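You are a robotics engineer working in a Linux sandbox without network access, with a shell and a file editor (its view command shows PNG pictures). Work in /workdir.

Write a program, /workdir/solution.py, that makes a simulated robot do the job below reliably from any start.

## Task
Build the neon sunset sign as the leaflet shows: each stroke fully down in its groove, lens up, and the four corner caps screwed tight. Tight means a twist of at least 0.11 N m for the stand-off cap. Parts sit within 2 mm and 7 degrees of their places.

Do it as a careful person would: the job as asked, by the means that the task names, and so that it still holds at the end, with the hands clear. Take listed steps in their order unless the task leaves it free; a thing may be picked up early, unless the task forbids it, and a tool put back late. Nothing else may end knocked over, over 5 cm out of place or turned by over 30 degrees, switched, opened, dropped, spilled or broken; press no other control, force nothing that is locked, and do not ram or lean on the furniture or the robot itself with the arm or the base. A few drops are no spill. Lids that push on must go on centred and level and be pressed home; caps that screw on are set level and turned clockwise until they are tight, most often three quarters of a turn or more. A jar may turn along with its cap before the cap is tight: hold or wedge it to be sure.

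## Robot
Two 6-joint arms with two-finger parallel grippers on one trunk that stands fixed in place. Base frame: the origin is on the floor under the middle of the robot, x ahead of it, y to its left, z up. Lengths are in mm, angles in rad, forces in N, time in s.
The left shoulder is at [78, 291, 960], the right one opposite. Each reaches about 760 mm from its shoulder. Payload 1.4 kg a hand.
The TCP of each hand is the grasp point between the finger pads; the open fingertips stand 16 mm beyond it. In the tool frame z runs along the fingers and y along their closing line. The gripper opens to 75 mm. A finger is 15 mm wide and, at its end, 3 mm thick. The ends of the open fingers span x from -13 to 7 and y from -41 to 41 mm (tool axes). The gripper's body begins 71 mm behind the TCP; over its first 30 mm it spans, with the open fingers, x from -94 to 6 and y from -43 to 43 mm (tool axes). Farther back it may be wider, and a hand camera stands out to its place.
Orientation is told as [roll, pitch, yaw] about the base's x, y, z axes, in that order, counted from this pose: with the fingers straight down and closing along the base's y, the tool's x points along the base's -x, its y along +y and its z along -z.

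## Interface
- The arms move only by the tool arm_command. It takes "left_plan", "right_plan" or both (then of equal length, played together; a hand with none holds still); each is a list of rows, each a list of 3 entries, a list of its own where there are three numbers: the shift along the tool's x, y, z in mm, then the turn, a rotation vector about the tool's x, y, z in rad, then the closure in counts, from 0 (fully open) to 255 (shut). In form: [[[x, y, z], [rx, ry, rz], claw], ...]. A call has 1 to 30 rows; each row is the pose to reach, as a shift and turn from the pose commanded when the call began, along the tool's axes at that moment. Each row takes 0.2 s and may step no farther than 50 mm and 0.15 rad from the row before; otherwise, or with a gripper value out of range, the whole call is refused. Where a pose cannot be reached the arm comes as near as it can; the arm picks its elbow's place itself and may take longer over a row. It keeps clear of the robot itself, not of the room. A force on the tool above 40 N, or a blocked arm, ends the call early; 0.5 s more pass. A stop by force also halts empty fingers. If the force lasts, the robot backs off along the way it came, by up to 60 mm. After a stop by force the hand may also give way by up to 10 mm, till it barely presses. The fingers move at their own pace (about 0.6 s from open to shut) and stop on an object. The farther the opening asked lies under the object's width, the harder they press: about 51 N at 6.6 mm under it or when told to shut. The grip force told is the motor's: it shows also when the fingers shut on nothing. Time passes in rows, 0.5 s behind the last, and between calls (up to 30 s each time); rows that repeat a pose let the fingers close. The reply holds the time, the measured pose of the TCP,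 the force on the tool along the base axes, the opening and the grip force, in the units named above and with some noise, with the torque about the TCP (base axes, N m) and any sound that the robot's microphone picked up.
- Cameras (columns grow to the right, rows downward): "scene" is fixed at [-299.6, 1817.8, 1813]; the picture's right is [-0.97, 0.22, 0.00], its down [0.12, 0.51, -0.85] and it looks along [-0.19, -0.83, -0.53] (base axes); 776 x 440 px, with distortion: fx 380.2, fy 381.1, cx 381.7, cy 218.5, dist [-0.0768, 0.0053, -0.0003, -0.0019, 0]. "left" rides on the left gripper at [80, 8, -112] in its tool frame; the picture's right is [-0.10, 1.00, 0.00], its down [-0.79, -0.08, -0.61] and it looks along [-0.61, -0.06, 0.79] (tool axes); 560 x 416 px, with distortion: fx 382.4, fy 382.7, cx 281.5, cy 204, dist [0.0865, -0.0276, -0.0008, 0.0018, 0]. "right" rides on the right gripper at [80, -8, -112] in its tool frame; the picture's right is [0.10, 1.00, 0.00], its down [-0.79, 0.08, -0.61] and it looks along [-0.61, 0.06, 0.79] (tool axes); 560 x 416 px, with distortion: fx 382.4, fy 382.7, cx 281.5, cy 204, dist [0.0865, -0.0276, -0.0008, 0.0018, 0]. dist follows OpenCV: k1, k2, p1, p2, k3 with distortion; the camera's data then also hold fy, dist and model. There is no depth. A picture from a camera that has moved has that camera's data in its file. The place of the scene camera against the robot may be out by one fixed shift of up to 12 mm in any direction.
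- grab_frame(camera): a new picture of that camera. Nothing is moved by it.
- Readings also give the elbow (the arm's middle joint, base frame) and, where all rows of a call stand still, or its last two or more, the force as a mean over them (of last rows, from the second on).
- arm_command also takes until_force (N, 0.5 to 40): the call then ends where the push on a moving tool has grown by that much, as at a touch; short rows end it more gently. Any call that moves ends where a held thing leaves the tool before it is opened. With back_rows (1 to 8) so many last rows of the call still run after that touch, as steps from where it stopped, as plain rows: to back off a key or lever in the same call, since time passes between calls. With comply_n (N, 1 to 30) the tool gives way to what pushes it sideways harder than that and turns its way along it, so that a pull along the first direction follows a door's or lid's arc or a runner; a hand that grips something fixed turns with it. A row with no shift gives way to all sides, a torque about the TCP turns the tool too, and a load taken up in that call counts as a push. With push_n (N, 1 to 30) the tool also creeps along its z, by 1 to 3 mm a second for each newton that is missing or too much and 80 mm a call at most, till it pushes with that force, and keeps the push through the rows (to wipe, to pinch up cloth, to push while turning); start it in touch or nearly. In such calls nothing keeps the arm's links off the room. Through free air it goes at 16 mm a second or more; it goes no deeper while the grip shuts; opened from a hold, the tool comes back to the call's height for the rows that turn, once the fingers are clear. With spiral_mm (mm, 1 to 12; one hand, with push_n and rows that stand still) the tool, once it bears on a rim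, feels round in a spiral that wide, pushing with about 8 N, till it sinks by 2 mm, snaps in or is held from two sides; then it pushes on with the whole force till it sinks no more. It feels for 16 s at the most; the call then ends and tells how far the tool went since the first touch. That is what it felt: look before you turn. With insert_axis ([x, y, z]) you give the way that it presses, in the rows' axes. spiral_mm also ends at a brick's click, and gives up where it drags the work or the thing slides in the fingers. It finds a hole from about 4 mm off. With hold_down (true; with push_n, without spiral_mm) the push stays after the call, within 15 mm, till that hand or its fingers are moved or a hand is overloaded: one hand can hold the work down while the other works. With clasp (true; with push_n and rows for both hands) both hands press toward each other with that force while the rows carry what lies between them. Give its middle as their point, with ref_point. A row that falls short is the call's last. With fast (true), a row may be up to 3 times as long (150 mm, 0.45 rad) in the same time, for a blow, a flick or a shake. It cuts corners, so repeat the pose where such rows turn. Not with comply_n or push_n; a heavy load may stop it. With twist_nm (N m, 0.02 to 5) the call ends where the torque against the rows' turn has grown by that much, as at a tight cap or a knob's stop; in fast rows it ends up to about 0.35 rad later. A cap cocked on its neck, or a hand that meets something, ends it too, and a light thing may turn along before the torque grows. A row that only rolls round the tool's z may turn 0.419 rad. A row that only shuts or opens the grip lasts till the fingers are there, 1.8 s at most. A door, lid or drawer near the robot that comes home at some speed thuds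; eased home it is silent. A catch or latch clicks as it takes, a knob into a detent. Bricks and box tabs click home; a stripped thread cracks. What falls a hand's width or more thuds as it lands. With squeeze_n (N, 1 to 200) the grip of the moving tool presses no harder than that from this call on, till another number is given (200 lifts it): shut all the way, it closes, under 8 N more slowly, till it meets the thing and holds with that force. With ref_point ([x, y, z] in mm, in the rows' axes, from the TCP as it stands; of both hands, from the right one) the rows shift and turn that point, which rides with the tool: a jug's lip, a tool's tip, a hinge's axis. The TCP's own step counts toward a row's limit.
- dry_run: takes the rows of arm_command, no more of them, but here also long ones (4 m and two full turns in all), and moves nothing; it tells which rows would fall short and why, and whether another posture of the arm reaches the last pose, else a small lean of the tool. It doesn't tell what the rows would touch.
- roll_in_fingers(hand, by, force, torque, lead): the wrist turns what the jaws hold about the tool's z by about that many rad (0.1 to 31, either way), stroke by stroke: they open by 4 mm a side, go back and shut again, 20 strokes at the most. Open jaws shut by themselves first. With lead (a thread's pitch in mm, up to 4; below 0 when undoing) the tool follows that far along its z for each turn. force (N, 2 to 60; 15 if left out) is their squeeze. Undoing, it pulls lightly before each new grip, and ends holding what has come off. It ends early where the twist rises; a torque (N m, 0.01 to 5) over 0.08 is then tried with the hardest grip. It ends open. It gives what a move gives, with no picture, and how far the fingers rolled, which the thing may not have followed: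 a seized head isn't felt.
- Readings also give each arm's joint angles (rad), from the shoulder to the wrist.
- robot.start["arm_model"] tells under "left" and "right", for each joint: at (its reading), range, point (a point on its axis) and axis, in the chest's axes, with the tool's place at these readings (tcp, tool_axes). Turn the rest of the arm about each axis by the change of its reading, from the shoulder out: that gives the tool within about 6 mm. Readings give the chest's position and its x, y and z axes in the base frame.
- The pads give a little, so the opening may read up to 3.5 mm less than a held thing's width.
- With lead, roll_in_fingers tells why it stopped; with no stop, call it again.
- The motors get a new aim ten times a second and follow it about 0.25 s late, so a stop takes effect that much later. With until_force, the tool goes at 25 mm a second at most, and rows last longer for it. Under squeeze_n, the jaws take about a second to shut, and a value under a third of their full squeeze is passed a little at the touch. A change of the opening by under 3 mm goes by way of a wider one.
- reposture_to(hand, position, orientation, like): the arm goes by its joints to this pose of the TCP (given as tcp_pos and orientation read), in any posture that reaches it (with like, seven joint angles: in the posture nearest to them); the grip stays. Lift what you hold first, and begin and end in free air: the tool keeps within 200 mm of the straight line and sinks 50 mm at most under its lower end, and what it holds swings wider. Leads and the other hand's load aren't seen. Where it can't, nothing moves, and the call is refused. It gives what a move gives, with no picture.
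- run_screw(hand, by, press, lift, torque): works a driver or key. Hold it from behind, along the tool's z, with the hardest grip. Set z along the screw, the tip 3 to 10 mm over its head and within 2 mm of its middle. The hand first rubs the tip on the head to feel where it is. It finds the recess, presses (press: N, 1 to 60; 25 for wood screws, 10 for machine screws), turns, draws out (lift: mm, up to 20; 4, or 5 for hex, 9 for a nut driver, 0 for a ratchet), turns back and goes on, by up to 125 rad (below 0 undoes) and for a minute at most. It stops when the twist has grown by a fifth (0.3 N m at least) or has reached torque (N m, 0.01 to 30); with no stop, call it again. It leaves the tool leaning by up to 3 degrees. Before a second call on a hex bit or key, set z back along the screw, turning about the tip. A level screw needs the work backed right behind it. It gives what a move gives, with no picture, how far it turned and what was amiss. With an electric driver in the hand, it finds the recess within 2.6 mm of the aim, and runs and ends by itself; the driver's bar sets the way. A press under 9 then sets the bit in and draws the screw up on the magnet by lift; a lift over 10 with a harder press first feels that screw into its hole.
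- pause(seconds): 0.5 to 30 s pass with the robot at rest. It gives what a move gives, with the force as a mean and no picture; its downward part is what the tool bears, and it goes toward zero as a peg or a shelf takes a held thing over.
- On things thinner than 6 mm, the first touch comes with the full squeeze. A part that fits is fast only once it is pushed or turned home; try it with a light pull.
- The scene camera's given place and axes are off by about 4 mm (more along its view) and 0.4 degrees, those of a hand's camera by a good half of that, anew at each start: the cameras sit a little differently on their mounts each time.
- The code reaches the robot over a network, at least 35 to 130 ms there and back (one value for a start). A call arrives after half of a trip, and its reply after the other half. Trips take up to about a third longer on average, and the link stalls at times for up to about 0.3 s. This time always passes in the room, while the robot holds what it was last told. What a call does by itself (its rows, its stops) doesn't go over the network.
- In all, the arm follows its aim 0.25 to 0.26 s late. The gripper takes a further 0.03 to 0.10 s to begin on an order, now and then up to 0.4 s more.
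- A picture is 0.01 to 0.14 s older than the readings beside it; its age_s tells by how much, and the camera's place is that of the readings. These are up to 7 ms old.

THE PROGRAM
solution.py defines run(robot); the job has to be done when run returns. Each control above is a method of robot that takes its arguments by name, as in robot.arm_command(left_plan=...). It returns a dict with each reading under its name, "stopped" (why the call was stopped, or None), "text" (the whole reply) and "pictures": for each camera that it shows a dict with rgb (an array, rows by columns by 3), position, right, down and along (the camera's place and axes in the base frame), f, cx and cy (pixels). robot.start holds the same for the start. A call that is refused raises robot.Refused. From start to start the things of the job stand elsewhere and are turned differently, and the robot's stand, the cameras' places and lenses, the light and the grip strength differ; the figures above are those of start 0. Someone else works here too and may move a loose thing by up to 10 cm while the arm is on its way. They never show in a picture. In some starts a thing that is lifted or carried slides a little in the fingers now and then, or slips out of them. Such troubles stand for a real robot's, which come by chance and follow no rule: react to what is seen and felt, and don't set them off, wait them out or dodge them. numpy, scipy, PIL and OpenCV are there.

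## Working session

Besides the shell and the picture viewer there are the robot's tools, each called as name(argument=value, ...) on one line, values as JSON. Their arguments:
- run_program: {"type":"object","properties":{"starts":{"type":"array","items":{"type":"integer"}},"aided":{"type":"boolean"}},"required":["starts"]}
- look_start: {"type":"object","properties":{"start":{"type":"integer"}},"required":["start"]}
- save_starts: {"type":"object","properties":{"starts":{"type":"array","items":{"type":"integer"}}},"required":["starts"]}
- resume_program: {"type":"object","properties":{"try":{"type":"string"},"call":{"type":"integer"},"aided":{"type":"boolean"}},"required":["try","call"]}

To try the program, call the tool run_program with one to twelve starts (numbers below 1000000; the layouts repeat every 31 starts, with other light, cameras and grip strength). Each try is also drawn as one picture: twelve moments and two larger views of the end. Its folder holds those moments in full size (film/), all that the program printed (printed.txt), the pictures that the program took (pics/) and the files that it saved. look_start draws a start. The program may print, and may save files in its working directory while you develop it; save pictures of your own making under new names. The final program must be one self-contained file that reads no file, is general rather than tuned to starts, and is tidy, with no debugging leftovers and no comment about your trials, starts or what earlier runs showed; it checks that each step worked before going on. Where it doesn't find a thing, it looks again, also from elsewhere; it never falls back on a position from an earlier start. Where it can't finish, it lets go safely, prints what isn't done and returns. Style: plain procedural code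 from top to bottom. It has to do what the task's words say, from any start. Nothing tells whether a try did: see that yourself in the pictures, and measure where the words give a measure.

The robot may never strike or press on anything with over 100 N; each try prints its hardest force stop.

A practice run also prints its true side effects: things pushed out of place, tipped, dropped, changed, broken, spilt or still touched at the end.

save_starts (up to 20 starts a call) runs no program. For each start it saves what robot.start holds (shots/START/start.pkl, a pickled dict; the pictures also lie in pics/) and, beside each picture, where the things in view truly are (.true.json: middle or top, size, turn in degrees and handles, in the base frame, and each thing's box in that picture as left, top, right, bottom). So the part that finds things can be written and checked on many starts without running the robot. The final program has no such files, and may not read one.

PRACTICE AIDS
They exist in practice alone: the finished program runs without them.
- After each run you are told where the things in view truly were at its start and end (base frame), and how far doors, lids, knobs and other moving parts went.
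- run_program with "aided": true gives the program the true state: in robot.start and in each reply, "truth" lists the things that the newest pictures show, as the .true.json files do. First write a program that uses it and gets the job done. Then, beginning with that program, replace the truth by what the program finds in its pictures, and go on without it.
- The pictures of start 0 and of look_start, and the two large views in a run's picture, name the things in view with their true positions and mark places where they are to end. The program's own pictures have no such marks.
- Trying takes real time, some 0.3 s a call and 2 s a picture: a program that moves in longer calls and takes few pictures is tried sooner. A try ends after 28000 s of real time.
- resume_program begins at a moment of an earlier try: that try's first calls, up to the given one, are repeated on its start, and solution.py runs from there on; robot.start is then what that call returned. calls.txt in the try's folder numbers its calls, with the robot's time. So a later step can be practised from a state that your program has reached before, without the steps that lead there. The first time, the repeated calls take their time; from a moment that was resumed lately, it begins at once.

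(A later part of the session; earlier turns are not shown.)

View /tmp/a.png

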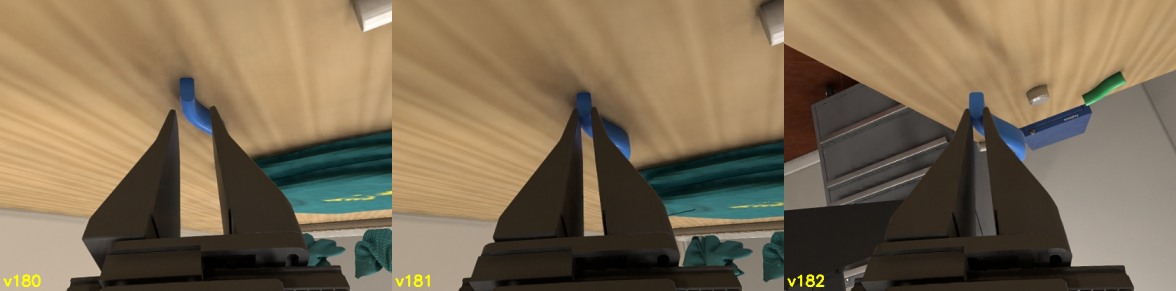

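```bash
cd /workdir/dev; ls; wc -l src/*.py; cat mk.sh
```

```text
ba.pkl
ba.py
base0.py
board0.py
bview.py
cam0.py
cov.py
d_main.py
fake.py
fitb.py
full.py
gerr.py
ins.py
kerr.py
kin0.py
layouts.pkl
ld.py
lib.py
lib_old.py
mk.sh
moved.py
mp.py
oracle.py
poses0.pkl
reach.py
rel.py
s_main.py
sheet.py
src
src_v1
src_v10
src_v2
src_v3
src_v4
src_v5
src_v6
src_v7
src_v8
src_v9
t.py
t1.py
t10.py
t11.py
t12.py
t13.py
t14.py
t15.py
t16.py
t17.py
t18.py
t19.py
t2.py
t20.py
t21.py
t22.py
t23.py
t24.py
t3.py
t4.py
t5.py
t6.py
t7.py
t8.py
t9.py
tr.py
truths.pkl
undef.py
upd.py
votes.py
x_cap.py
x_first.py
x_ins.py
x_ins2.py
x_main.py
x_ring.py
x_servo.py
x_steep.py
x_survey.py
    32 src/dbg.py
   376 src/p1_geom.py
   270 src/p2_board.py
   274 src/p3_parts.py
   170 src/p4_motion.py
   487 src/p5_plan.py
   125 src/p6_survey.py
   177 src/p7_a_look.py
   298 src/p7_b_handle.py
   188 src/p7_c_board.py
   156 src/p7_d_stroke.py
   161 src/p7_e_cap.py
    62 src/p8_main.py
  2776 total
#!/bin/bash
# usage: mk.sh main.py  -> builds solution.py and dev/lib.py
cd /workdir/dev
cat src/p[1-7]_*.py src/dbg.py > lib.py
cat lib.py ${1:-src/p8_main.py} > ../solution.py
```

```bash
cd /workdir/dev; cat src/p1_geom.py src/p4_motion.py
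```

```text
"""Builds the neon sunset sign: sixteen strokes into their grooves, then four screw caps.

The arms' readings are some degrees off, so the grooved board serves as a calibration
target.  Every grasp and every insertion is aimed with the hand's own camera and is
checked in a picture afterwards.  Lengths are in mm; poses are 4 x 4 matrices.
"""
import math
from itertools import product

import cv2
import numpy as np
from scipy.optimize import least_squares
from scipy.spatial.transform import Rotation

# ---------------------------------------------------------------- poses

FINGERS_DOWN = np.diag([-1.0, 1.0, -1.0])


def pose(place=(0, 0, 0), turn=(0, 0, 0)):
    """The pose with this place and this rotation vector."""
    T = np.eye(4)
    T[:3, :3] = cv2.Rodrigues(np.array(turn, float))[0]
    T[:3, 3] = place
    return T


def flat_pose(x, y, z, yaw):
    return pose((x, y, z), (0, 0, yaw))


def inverse(T):
    out = np.eye(4)
    out[:3, :3] = T[:3, :3].T
    out[:3, 3] = -T[:3, 3] @ T[:3, :3]
    return out


def apply(T, points):
    return np.asarray(points, float) @ T[:3, :3].T + T[:3, 3]


def turn_of(T):
    return Rotation.from_matrix(T[:3, :3]).as_rotvec()


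def yaw_of(T):
    return math.atan2(T[1, 0], T[0, 0])


def lean_of(T):
    """The angle in degrees between a pose's z axis and the upright."""
    return math.degrees(math.acos(np.clip(T[2, 2], -1, 1)))


def wrap(angle):
    return (angle + math.pi) % (2 * math.pi) - math.pi


def norm(vectors):
    return np.linalg.norm(vectors, axis=-1)


def unit(vectors):
    return vectors / (norm(vectors)[..., None] + 1e-9)


def shifted(T, shift):
    return pose(shift) @ T


def raised(T, height):
    return shifted(T, (0, 0, height))


def turned(T, turn, about):
    """The pose T turned by a rotation vector (base axes) about a point."""
    return pose(about, turn) @ pose(-np.asarray(about, float)) @ T


def blend(A, B, share):
    step = inverse(A) @ B
    return A @ pose(step[:3, 3] * share, turn_of(step) * share)


def tool_pose(tip, yaw, tilt, side=0.0):
    """The TCP's pose with the fingertips at tip, leaning by tilt toward the heading yaw."""
    T = pose(tip, (0, 0, yaw)) @ pose(turn=(0, -tilt, 0)) @ pose(turn=(side, 0, 0))
    T[:3, :3] = T[:3, :3] @ FINGERS_DOWN
    return T @ pose(-TIP)


# ---------------------------------------------------------------- the kit

TABLE_Z = 740.0
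BOARD_Z = 770.0
BOARD_HALF = np.array([170.0, 120.0])
GROOVE_DEPTH = 4.4
GROOVE_HALF_WIDTH = 4.5
STUDS = np.array([[-153.0, -103.0], [153.0, -103.0], [-153.0, 103.0], [153.0, 103.0]])
STUD_RADIUS, STUD_HEIGHT = 3.0, 9.7
CAP_RADIUS, CAP_TOP_RADIUS, CAP_HEIGHT = 11.4, 9.5, 14.0
STROKE_HEIGHT = 15.0
PROFILE = np.array([[3.2, 0], [4, 1.3], [4, 11], [3.46, 13], [2, 14.46], [0, 15],
                    [-2, 14.46], [-3.46, 13], [-4, 11], [-4, 1.3], [-3.2, 0]])
SUNK_PROFILE = np.vstack([[[3.9, 3.7], [4, 3.9]], PROFILE[2:-2], [[-4, 3.9], [-3.9, 3.7]]])


def rounded(corners, radius):
    """A polyline with its corners rounded."""
    corners = np.array(corners, float)
    line = [corners[0]]
    for a, b, c in zip(corners, corners[1:], corners[2:]):
        u, v = unit(a - b), unit(c - b)
        half = math.acos(u @ v) / 2
        middle = b + unit(u + v) * radius / math.sin(half)
        first = b + u * radius / math.tan(half) - middle
        sweep = (2 * half - math.pi) * np.sign(u[0] * v[1] - u[1] * v[0])
        angles = math.atan2(first[1], first[0]) + np.linspace(0, sweep, 9)
        line += list(middle + radius * np.c_[np.cos(angles), np.sin(angles)])
    return np.array(line + [corners[-1]])


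def wave(half_length, swing):
    x = np.linspace(-1, 1, 41)
    return np.c_[half_length * x, swing * np.sin(math.pi * x)]


def arc(radius):
    angles = np.linspace(math.pi + 0.012, -0.012, 41)
    return radius * np.c_[np.cos(angles), np.sin(angles)]


# Each groove's middle line; its stroke is half a millimetre shorter at either end.
LINES = {
    'sun': arc(35.9),
    'ray': np.array([[-17.5, 0], [17.5, 0]]),
    'hull': rounded([[-13.3, 22.5], [0, 0], [64.05, 0], [81.2, 21.85]], 9.9),
    'mainsail': rounded([[0, 74.45], [0, 0], [53.95, 0], [21.75, 58.35]], 7.3),
    'jib': rounded([[40.25, 60.4], [0, 0], [38.45, 0]], 7.1),
    'long wave': wave(40.35, 4.85),
    'short wave': wave(28.35, 3.4),
    'gull': rounded([[-21.45, 16.2], [0, 0], [21.45, 16.2]], 9.3),
}
LINE_MIDDLES = {kind: (line.min(0) + line.max(0)) / 2 for kind, line in LINES.items()}
REVERSIBLE = ('ray', 'long wave', 'short wave')

# The grooves in the leaflet's order: kind, x, y and degrees in the board's frame.
GROOVES = [
    ('sun', -65.9, -20.0, 0.1),
    ('ray', -134.45, 2.3, 162), ('ray', -108.25, 38.35, 126), ('ray', -65.9, 52.05, 90),
    ('ray', -23.6, 38.3, 54), ('ray', 2.55, 2.3, 18),
    ('hull', 59.25, -35.0, 0.4), ('mainsail', 96.05, 8.0, 0), ('jib', 36.05, 8.0, 0),
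    ('long wave', -99.8, -63.95, -0.35), ('long wave', 0.15, -63.95, -0.35),
    ('long wave', 100.1, -63.95, -0.35),
    ('short wave', -49.95, -97.95, -0.45), ('short wave', 49.95, -97.95, -0.45),
    ('gull', -110.65, 79.2, 8.1), ('gull', 6.5, 77.2, -10.0),
]


def line_length(kind):
    return norm(np.diff(LINES[kind], axis=0)).sum()


def along_line(kind, distances):
    """Points and tangents at these distances along a stroke, about the stroke's middle."""
    line = LINES[kind] - LINE_MIDDLES[kind]
    run = np.r_[0, np.cumsum(norm(np.diff(line, axis=0)))]

    def at(d):
        return np.c_[np.interp(d, run, line[:, 0]), np.interp(d, run, line[:, 1])]

    return at(distances), unit(at(distances + 1.0) - at(distances - 1.0))


def seat_of(groove):
    """The pose, in the board's frame, of a stroke that is fully down in this groove."""
    kind, x, y, degrees = GROOVES[groove]
    return flat_pose(x, y, -GROOVE_DEPTH, math.radians(degrees)) @ pose((*LINE_MIDDLES[kind], 0))


def stroke_mesh(kind, profile=PROFILE, spacing=2.5):
    """Rings of surface points along a stroke; the stroke's foot is at z = 0."""
    length = line_length(kind)
    points, tangents = along_line(kind, np.linspace(0.5, length - 0.5, int(length / spacing)))
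    across = tangents[:, ::-1] * [-1, 1]
    flat = points[:, None] + across[:, None] * profile[None, :, :1]
    return np.dstack([flat, np.broadcast_to(profile[:, 1], flat.shape[:2])])


def board_edges():
    """Points, outward normals and groove numbers (-1: the rim) of the board's edges."""
    points, normals, owners = [], [], []
    for groove, (kind, *_) in enumerate(GROOVES):
        length, seat = line_length(kind), seat_of(groove)
        middle, tangents = along_line(kind, np.linspace(2, length - 2, int(length / 3)))
        across = tangents[:, ::-1] * [-1, 1]
        ends, outward = along_line(kind, np.array([0, length]))
        outward = outward * [[-1], [1]]
        beside = 1.3 * outward[:, ::-1] * [-1, 1]
        local = np.vstack([middle + GROOVE_HALF_WIDTH * across, middle - GROOVE_HALF_WIDTH * across,
                           ends + beside, ends - beside])
        points.append(local @ seat[:2, :2].T + seat[:2, 3])
        normals.append(np.vstack([across, -across, outward, outward]) @ seat[:2, :2].T)
        owners += [groove] * len(local)
    run = np.linspace(-0.97, 0.97, 40)[:, None]
    for normal in np.array([[1.0, 0], [-1, 0], [0, 1], [0, -1]]):
        points.append((normal + run * normal[::-1]) * BOARD_HALF)
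        normals.append(np.tile(normal, (len(run), 1)))
        owners += [-1] * len(run)
    return np.vstack(points), np.vstack(normals), np.array(owners)


def round_mesh(radius, height, count=16):
    angles = np.linspace(0, 2 * math.pi, count, endpoint=False)
    return np.array([np.c_[radius * np.cos(angles), radius * np.sin(angles), np.full(count, z)] for z in (0, height)])


KINDS = [*LINES, 'cap']
MESHES = {**{kind: stroke_mesh(kind) for kind in LINES}, 'cap': round_mesh(CAP_RADIUS, CAP_HEIGHT - 1)}
# A ray or a cap that has toppled lies with its top toward y.
FALLS = {'ray': pose((0, -STROKE_HEIGHT / 2, 4), (-math.pi / 2, 0, 0)),
         'cap': pose((0, -CAP_HEIGHT / 2, CAP_RADIUS), (-math.pi / 2, 0, 0))}
MESHES.update({'fallen ' + kind: apply(fall, MESHES[kind]) for kind, fall in FALLS.items()})
MESHES['stud'] = round_mesh(STUD_RADIUS, STUD_HEIGHT - 0.5)
EDGE_POINTS, EDGE_NORMALS, EDGE_OWNERS = board_edges()

# ---------------------------------------------------------------- the arms

HANDS = ('left', 'right')
SIDE = {'left': 1, 'right': -1}
OTHER = {'left': 'right', 'right': 'left'}
SHOULDER = {hand: np.array([60.0, 300.0 * SIDE[hand], 960.0]) for hand in HANDS}
UPPER_ARM, FOREARM, FOREARM_BEND = 264.0, math.hypot(245, 60), math.atan2(60, 245)
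SHOULDER_REACH, WRIST_DROP = 20.0, 74.0
WRIST_IN_TOOL = np.array([-44.0, 0.0, -166.3])
JOINT_LOW = np.array([-2.58, -1.535, 0.035, -1.535, 0.035, -2.059])
JOINT_HIGH = np.array([3.01, 2.059, 3.054, 1.535, 3.106, 2.059])
STRAIGHTEST_ELBOW = 0.42
JOINT_STIFFNESS = np.array([80.0, 80.0, 80.0, 10.0, 10.0, 10.0])
TIP = np.array([0.0, 0.0, 16.0])
FULL_OPENING = 75.0
# The plate that carries the arms, and the corners of the hand by which the robot keeps clear of it.
PLATE_FRONT, PLATE_HALF_WIDTH, PLATE_TOP = 173.0, 450.0, 842.0
HAND_CORNERS = np.array([(x, y, z, 1.0) for x in (-92, 2) for y in (-34, 34) for z in (-71, -86, -101)]
                        + [(x, y, z, 1.0) for x in (75, 100) for y in (-24, 24) for z in (-100, -134)])


def camera_mount(hand):
    T = pose((79.6, 7.8 * SIDE[hand], -112.2))
    ahead = unit(np.array([-0.6092, -0.0597 * SIDE[hand], 0.7907]))
    right = np.array([-0.0975 * SIDE[hand], 0.9952, 0.0])
    right = unit(right - ahead * (ahead @ right))
    T[:3, :3] = np.c_[right, np.cross(ahead, right), ahead]
    return T


MOUNT = {hand: camera_mount(hand) for hand in HANDS}


def forward(hand, joints):
    """The TCP's pose(s) at these joint angles."""
    q, s = np.asarray(joints, float), SIDE[hand]
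    heading, elbow = -s * q[..., 0], q[..., 1] + q[..., 2] - FOREARM_BEND
    pitch = q[..., 1] + q[..., 2] + q[..., 3] - math.pi
    out = (SHOULDER_REACH + UPPER_ARM * np.sin(q[..., 1]) + FOREARM * np.sin(elbow)
           - WRIST_DROP * np.sin(pitch))
    up = UPPER_ARM * np.cos(q[..., 1]) + FOREARM * np.cos(elbow) - WRIST_DROP * np.cos(pitch)
    wrist = np.stack([pitch, s * (q[..., 4] - math.pi / 2), s * q[..., 5]], -1)
    axes = (Rotation.from_rotvec(heading[..., None] * [0, 0, 1])
            * Rotation.from_euler('YXZ', wrist)).as_matrix() @ FINGERS_DOWN
    T = np.zeros(q.shape[:-1] + (4, 4))
    T[..., :3, :3], T[..., 3, 3] = axes, 1
    T[..., :3, 3] = (SHOULDER[hand] + np.stack([out * np.cos(heading), out * np.sin(heading), up], -1)
                     - axes @ WRIST_IN_TOOL)
    return T


def backward(hand, T):
    """The joint angles for the TCP's pose(s); out of reach, the elbow comes out straight."""
    s, axes = SIDE[hand], T[..., :3, :3] @ FINGERS_DOWN
    wrist = T[..., :3, 3] + T[..., :3, :3] @ WRIST_IN_TOOL - SHOULDER[hand]
    heading = np.arctan2(wrist[..., 1], wrist[..., 0])
    cos, sin = np.cos(heading)[..., None], np.sin(heading)[..., None]
    ahead = cos * axes[..., 0, :] + sin * axes[..., 1, :]
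    beside = cos * axes[..., 1, :] - sin * axes[..., 0, :]
    pitch = np.arctan2(ahead[..., 2], axes[..., 2, 2])
    out = np.hypot(wrist[..., 0], wrist[..., 1]) - SHOULDER_REACH + WRIST_DROP * np.sin(pitch)
    up = wrist[..., 2] + WRIST_DROP * np.cos(pitch)
    span = np.hypot(out, up)
    at_shoulder = (UPPER_ARM ** 2 + span ** 2 - FOREARM ** 2) / (2 * UPPER_ARM * span)
    at_elbow = (UPPER_ARM ** 2 + FOREARM ** 2 - span ** 2) / (2 * UPPER_ARM * FOREARM)
    shoulder = math.pi / 2 - np.arctan2(up, out) - np.arccos(np.clip(at_shoulder, -1, 1))
    elbow = math.pi + FOREARM_BEND - np.arccos(np.clip(at_elbow, -1, 1))
    return np.stack([-s * heading, shoulder, elbow, pitch - shoulder - elbow + math.pi,
                     math.pi / 2 - s * np.arcsin(np.clip(beside[..., 2], -1, 1)),
                     s * np.arctan2(beside[..., 0], beside[..., 1])], -1)


# ---------------------------------------------------------------- what is known

# An arm's errors: six joint offsets, its base's shift, its camera's shift and turn, the sag of
# three joints and its base's lean.
ERROR_SPREAD = np.r_[np.radians([2, 2, 2, 4, 4, 6]), [2, 2, 2], [2.5, 2.5, 2.5],
                     np.radians([0.3, 0.3, 0.3]), np.radians([0.15, 0.3, 0.2, 0.4])]
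USUAL_SAG = np.radians([0.22, 0.35, 0.25])
USUAL_LEAN = math.radians(-0.75)
WRIST_PLAY = math.radians(0.1)

ARM = {}
WORLD = {}


def joint_errors(errors, joints):
    """How far the joints truly stand from their readings."""
    q = np.asarray(joints, float)
    upper, fore = np.sin(q[..., 1]), np.sin(q[..., 1] + q[..., 2] - FOREARM_BEND)
    wrist = np.sin(q[..., 1] + q[..., 2] + q[..., 3]) + 0.12 * np.cos(q[..., 5])
    sideways = np.cos(q[..., 4]) - 0.25 * np.sin(q[..., 5])
    off = np.zeros(q.shape) + errors[:6]
    off[..., 1:4] += (errors[15:18] + USUAL_SAG) * np.stack(
        [1.3 * upper + fore + 0.3 * wrist - 1.7, 1.7 * fore + 0.6 * wrist - 1.6, 1.6 * wrist], -1)
    off[..., 3] += WRIST_PLAY * np.tanh(wrist / 0.07)
    off[..., 4] += WRIST_PLAY * np.tanh(sideways / 0.08)
    return off


def base_error(hand, errors):
    return turned(pose(errors[6:9]), (0, errors[18] + USUAL_LEAN, 0), SHOULDER[hand])


def true_pose(hand, joints, errors=None):
    """Where the TCP truly is at these joint readings."""
    errors = ARM[hand]['errors'] if errors is None else errors
    return base_error(hand, errors) @ forward(hand, joints + joint_errors(errors, joints))


def readings_for(hand, T):
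    """The joint readings at which the TCP truly has the pose(s) T."""
    errors = ARM[hand]['errors']
    joints = backward(hand, inverse(base_error(hand, errors)) @ T)
    return joints - joint_errors(errors, joints - joint_errors(errors, joints - errors[:6]))


def true_mount(hand, errors=None):
    errors = ARM[hand]['errors'] if errors is None else errors
    return shifted(MOUNT[hand], errors[9:12]) @ pose(turn=errors[12:15])


def frame_shift(hand):
    """The readings are about right with the hand at home, so all that the errors add there is a shift of the frame."""
    home = tool_pose((290, 300 * SIDE[hand], 970), 0, 0)
    return (true_pose(hand, backward(hand, home)) - home)[:3, 3]


def elbow_at(hand, T):
    """The elbow's bend at the pose(s) T, as it is read or as it is in the room, whichever is less."""
    return np.minimum(readings_for(hand, T)[..., 2], backward(hand, shifted(T, -frame_shift(hand)))[..., 2])


def in_reach(hand, T, elbow):
    """The pose T, drawn toward the shoulder until the elbow has this bend."""
    inward = unit((SHOULDER[hand] - T[:3, 3]) * [1, 1, 0])
    if elbow_at(hand, T) >= elbow:
        return T
    poses = np.array([shifted(T, distance * inward) for distance in range(1, 150, 2)])
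    return poses[np.argmax(elbow_at(hand, poses) >= elbow)]


def ease(hand, T):
    """The room, in rad, that the joints have at the pose(s) T; below 0 it is out of reach."""
    read, elbow = readings_for(hand, T), elbow_at(hand, T)
    room = np.minimum(read - JOINT_LOW, JOINT_HIGH - read).min(-1)
    x, y, z, _ = np.moveaxis(forward(hand, read) @ HAND_CORNERS.T, -2, 0)
    gap = np.max([x - PLATE_FRONT, np.abs(y) - PLATE_HALF_WIDTH, z - PLATE_TOP - 12], 0).min(-1)
    return np.min([room - 0.05, (elbow - STRAIGHTEST_ELBOW) / 2, (2.75 - elbow) / 2, (gap - 2) / 120], 0)

# ---------------------------------------------------------------- moving

SHUT = 255
# With its elbow straighter than this an arm swings for a while after a move.
SWINGING_ELBOW = 1.3


def claw_for(width):
    return int(np.clip(round(SHUT * (1 - width / FULL_OPENING)), 0, SHUT))


def take_readings(reply):
    for hand in HANDS:
        T = pose(reply[hand + '_tcp_pos'])
        T[:3, :3] = Rotation.from_euler('xyz', reply[hand + '_orientation']).as_matrix() @ FINGERS_DOWN
        ARM[hand].update(read=T, joints=backward(hand, T), width=reply[hand + '_width'])
    WORLD['time'] = reply['t']  #DBG
    WORLD['reply'] = {k: v for k, v in reply.items() if k not in ('pictures', 'truth')}  #DBG


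def tool(hand):
    """Where the TCP is."""
    return true_pose(hand, ARM[hand]['joints'])


def aim(hand):
    """Where the TCP was last told to be."""
    return true_pose(hand, backward(hand, ARM[hand]['aim']))


def within_a_row(A, B):
    step = inverse(A) @ B
    return max(norm(step[:3, 3]) / 48, norm(turn_of(step)) / 0.14)


def drive(hand, path, claw=None, **options):
    """Plays a list of true poses; True where it ran to its end."""
    arm = ARM[hand]
    arm['claw'] = arm['claw'] if claw is None else claw
    aims, rows = [arm['aim']] + list(forward(hand, readings_for(hand, np.array(path)))), []
    for A, B in zip(aims, aims[1:]):
        count = max(1, math.ceil(within_a_row(A, B) / (3 if options.get('fast') else 1)))
        rows += [blend(A, B, (i + 1) / count) for i in range(count)]
    joints = backward(hand, np.array(aims))
    arm['swinging'] |= (elbow_at(hand, true_pose(hand, joints[-8:])).min() < SWINGING_ELBOW
                        and np.ptp(joints, axis=0).max() > 0.012)
    while rows:
        steps = [inverse(arm['aim']) @ T for T in rows[:30]]
        count = next((i for i, step in enumerate(steps) if norm(turn_of(step)) > 2.7), len(steps))
        plan = [[step[:3, 3].tolist(), turn_of(step).tolist(), arm['claw']] for step in steps[:count]]
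        arm['aim'], rows = rows[count - 1], rows[count:]
        reply = WORLD['robot'].arm_command(**{hand + '_plan': plan}, **options)
        take_readings(reply)
        trace('drive', reply, plan)  #DBG
        arm['stop'] = reply['stopped'] or ''
        if arm['stop'] or 'out of reach' in reply['text']:
            log('STOPPED', reply['stopped'])  #DBG
            arm.update(aim=arm['read'], adrift=True)
            return False
    return True


def calm(hand):
    """Waits till the arm has stopped swinging."""
    for seconds in (0.5, 0.8) * 3 if ARM[hand]['swinging'] else ():
        before = apply(tool(hand), TIP)
        take_readings(WORLD['robot'].pause(seconds=seconds))
        WORLD['calls'] += 1  #DBG
        log('  calm', apply(tool(hand), TIP) - before, ARM[hand]['joints'][2]) if norm(apply(tool(hand), TIP) - before) > 0.7 else 0  #DBG
        if norm(apply(tool(hand), TIP) - before) < 0.7:
            break
    ARM[hand]['swinging'] = False


def anchor(hand):
    """After a stop the arm's own aim isn't known; in free air this sets it anew."""
    arm, robot = ARM[hand], WORLD['robot']
    if arm['adrift']:
        angles = Rotation.from_matrix(arm['aim'][:3, :3] @ FINGERS_DOWN).as_euler('xyz')
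        try:
            reply = robot.reposture_to(hand=hand, position=arm['aim'][:3, 3].tolist(), orientation=angles.tolist(),
                                       like=np.insert(arm['joints'], 2, 0).tolist())
        except robot.Refused:
            log('REFUSED anchor')  #DBG
            return
        take_readings(reply)
        trace('anchor', reply, None)  #DBG
        arm['adrift'] = False


def set_grip(hand, width, **options):
    return drive(hand, [aim(hand)], claw_for(width), **options)


def unload(hand):
    """Takes all but a little of the push off the tool; slowly, or the arm would spring up."""
    start, now = aim(hand), tool(hand)
    end = pushing(hand, now, apply(now, TIP), (0, 0, -0.6), 0)
    drive(hand, [blend(start, end, share) for share in (0.22, 0.44, 0.62, 0.77, 0.88, 0.96, 1)])


def rise(hand, height):
    return drive(hand, [within_reach(hand, raised(tool(hand), share * height + 3)) for share in (0, 0.15, 0.4, 0.7, 1)])


def lag_of(hand):
    """How far the joints' aims lie beyond the joints."""
    return backward(hand, ARM[hand]['aim']) - ARM[hand]['joints']


def pushing(hand, T, point, force, lag):
    """The aim at which the soft arm, with its tool held at the pose T, pushes with a force at a point."""
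    joints = readings_for(hand, T)
    local = inverse(true_pose(hand, joints)) @ [*point, 1]
    levers = (true_pose(hand, joints + 0.001 * np.eye(6)) @ local)[:, :3] - point
    joints = joints + lag + levers @ force / JOINT_STIFFNESS
    return in_reach(hand, true_pose(hand, np.clip(joints, JOINT_LOW + 0.01, JOINT_HIGH - 0.01)), STRAIGHTEST_ELBOW - 0.01)


def miss_of(hand, goal):
    """How far the fingertips are from their place at the goal, and the turn that is left."""
    now = tool(hand)
    return apply(goal, TIP) - apply(now, TIP), turn_of(goal @ inverse(now))


def settle(hand, goal, level, height, turn=0.02, tries=6):
    """Creeps up to a pose until it is within these distances of it, sideways and in height."""
    for attempt in range(tries + 1):
        calm(hand)
        shift, twist = miss_of(hand, goal)
        log('  settle', shift, np.degrees(twist), (aim(hand) - tool(hand))[:3, 3].round())  #DBG
        beside = norm(shift[:2]) > level or norm(twist) > turn
        there, held_up = not beside and abs(shift[2]) < height, norm((aim(hand) - tool(hand))[:3, 3]) > 22
        if there or attempt == tries or attempt and held_up:
            return there
        # Small corrections to the side would upset the height, through the joints' friction.
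        end = goal if beside or norm(shift) > 8 else raised(tool(hand), shift[2])
        start, end = aim(hand), pushing(hand, end, end[:3, 3], np.zeros(3), lag_of(hand))
        shares = (0.1, 0.3, 0.52, 0.72, 0.87, 0.96, 1) if norm(shift) > 8 else (0.5, 0.85, 1)
        if not drive(hand, [blend(start, end, share) for share in shares]):
            return False


def look(hand):
    """A new view from this hand's camera."""
    calm(hand)
    reply = WORLD['robot'].grab_frame(camera=hand)
    view = make_view(hand, reply['pictures'][hand], ARM[hand]['joints'], ARM[hand]['width'])
    WORLD['truth'] = reply.get('truth')  #DBG
    keep_view(view, reply['pictures'][hand])  #DBG
    return view


def swing(hand, start, end):
    """Poses along the joints' own way from start to end, nowhere lower than the straight line."""
    first, last = readings_for(hand, start), readings_for(hand, end)
    fine = true_pose(hand, first + np.linspace(0, 1, 11)[:, None] * (last - first))
    count = math.ceil(10.5 * max(within_a_row(A, B) for A, B in zip(fine, fine[1:])) + 1e-6)
    shares = np.linspace(0, 1, count + 1)[1:]
    path = true_pose(hand, first + shares[:, None] * (last - first))
    path[:, 2, 3] = np.maximum(path[:, 2, 3], start[2, 3] + shares * (end[2, 3] - start[2, 3]))
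    return list(path)


def eased(path):
    """The same way, with its speed run up and down over a second, in which an arm's swing cancels out."""
    last = len(path) - 1
    marks = np.convolve(np.pad(np.arange(last + 1.0), 4, 'edge'), np.ones(5), 'valid')[1:] / 5
    return [blend(path[int(mark)], path[min(int(mark) + 1, last)], mark % 1) for mark in marks]
```

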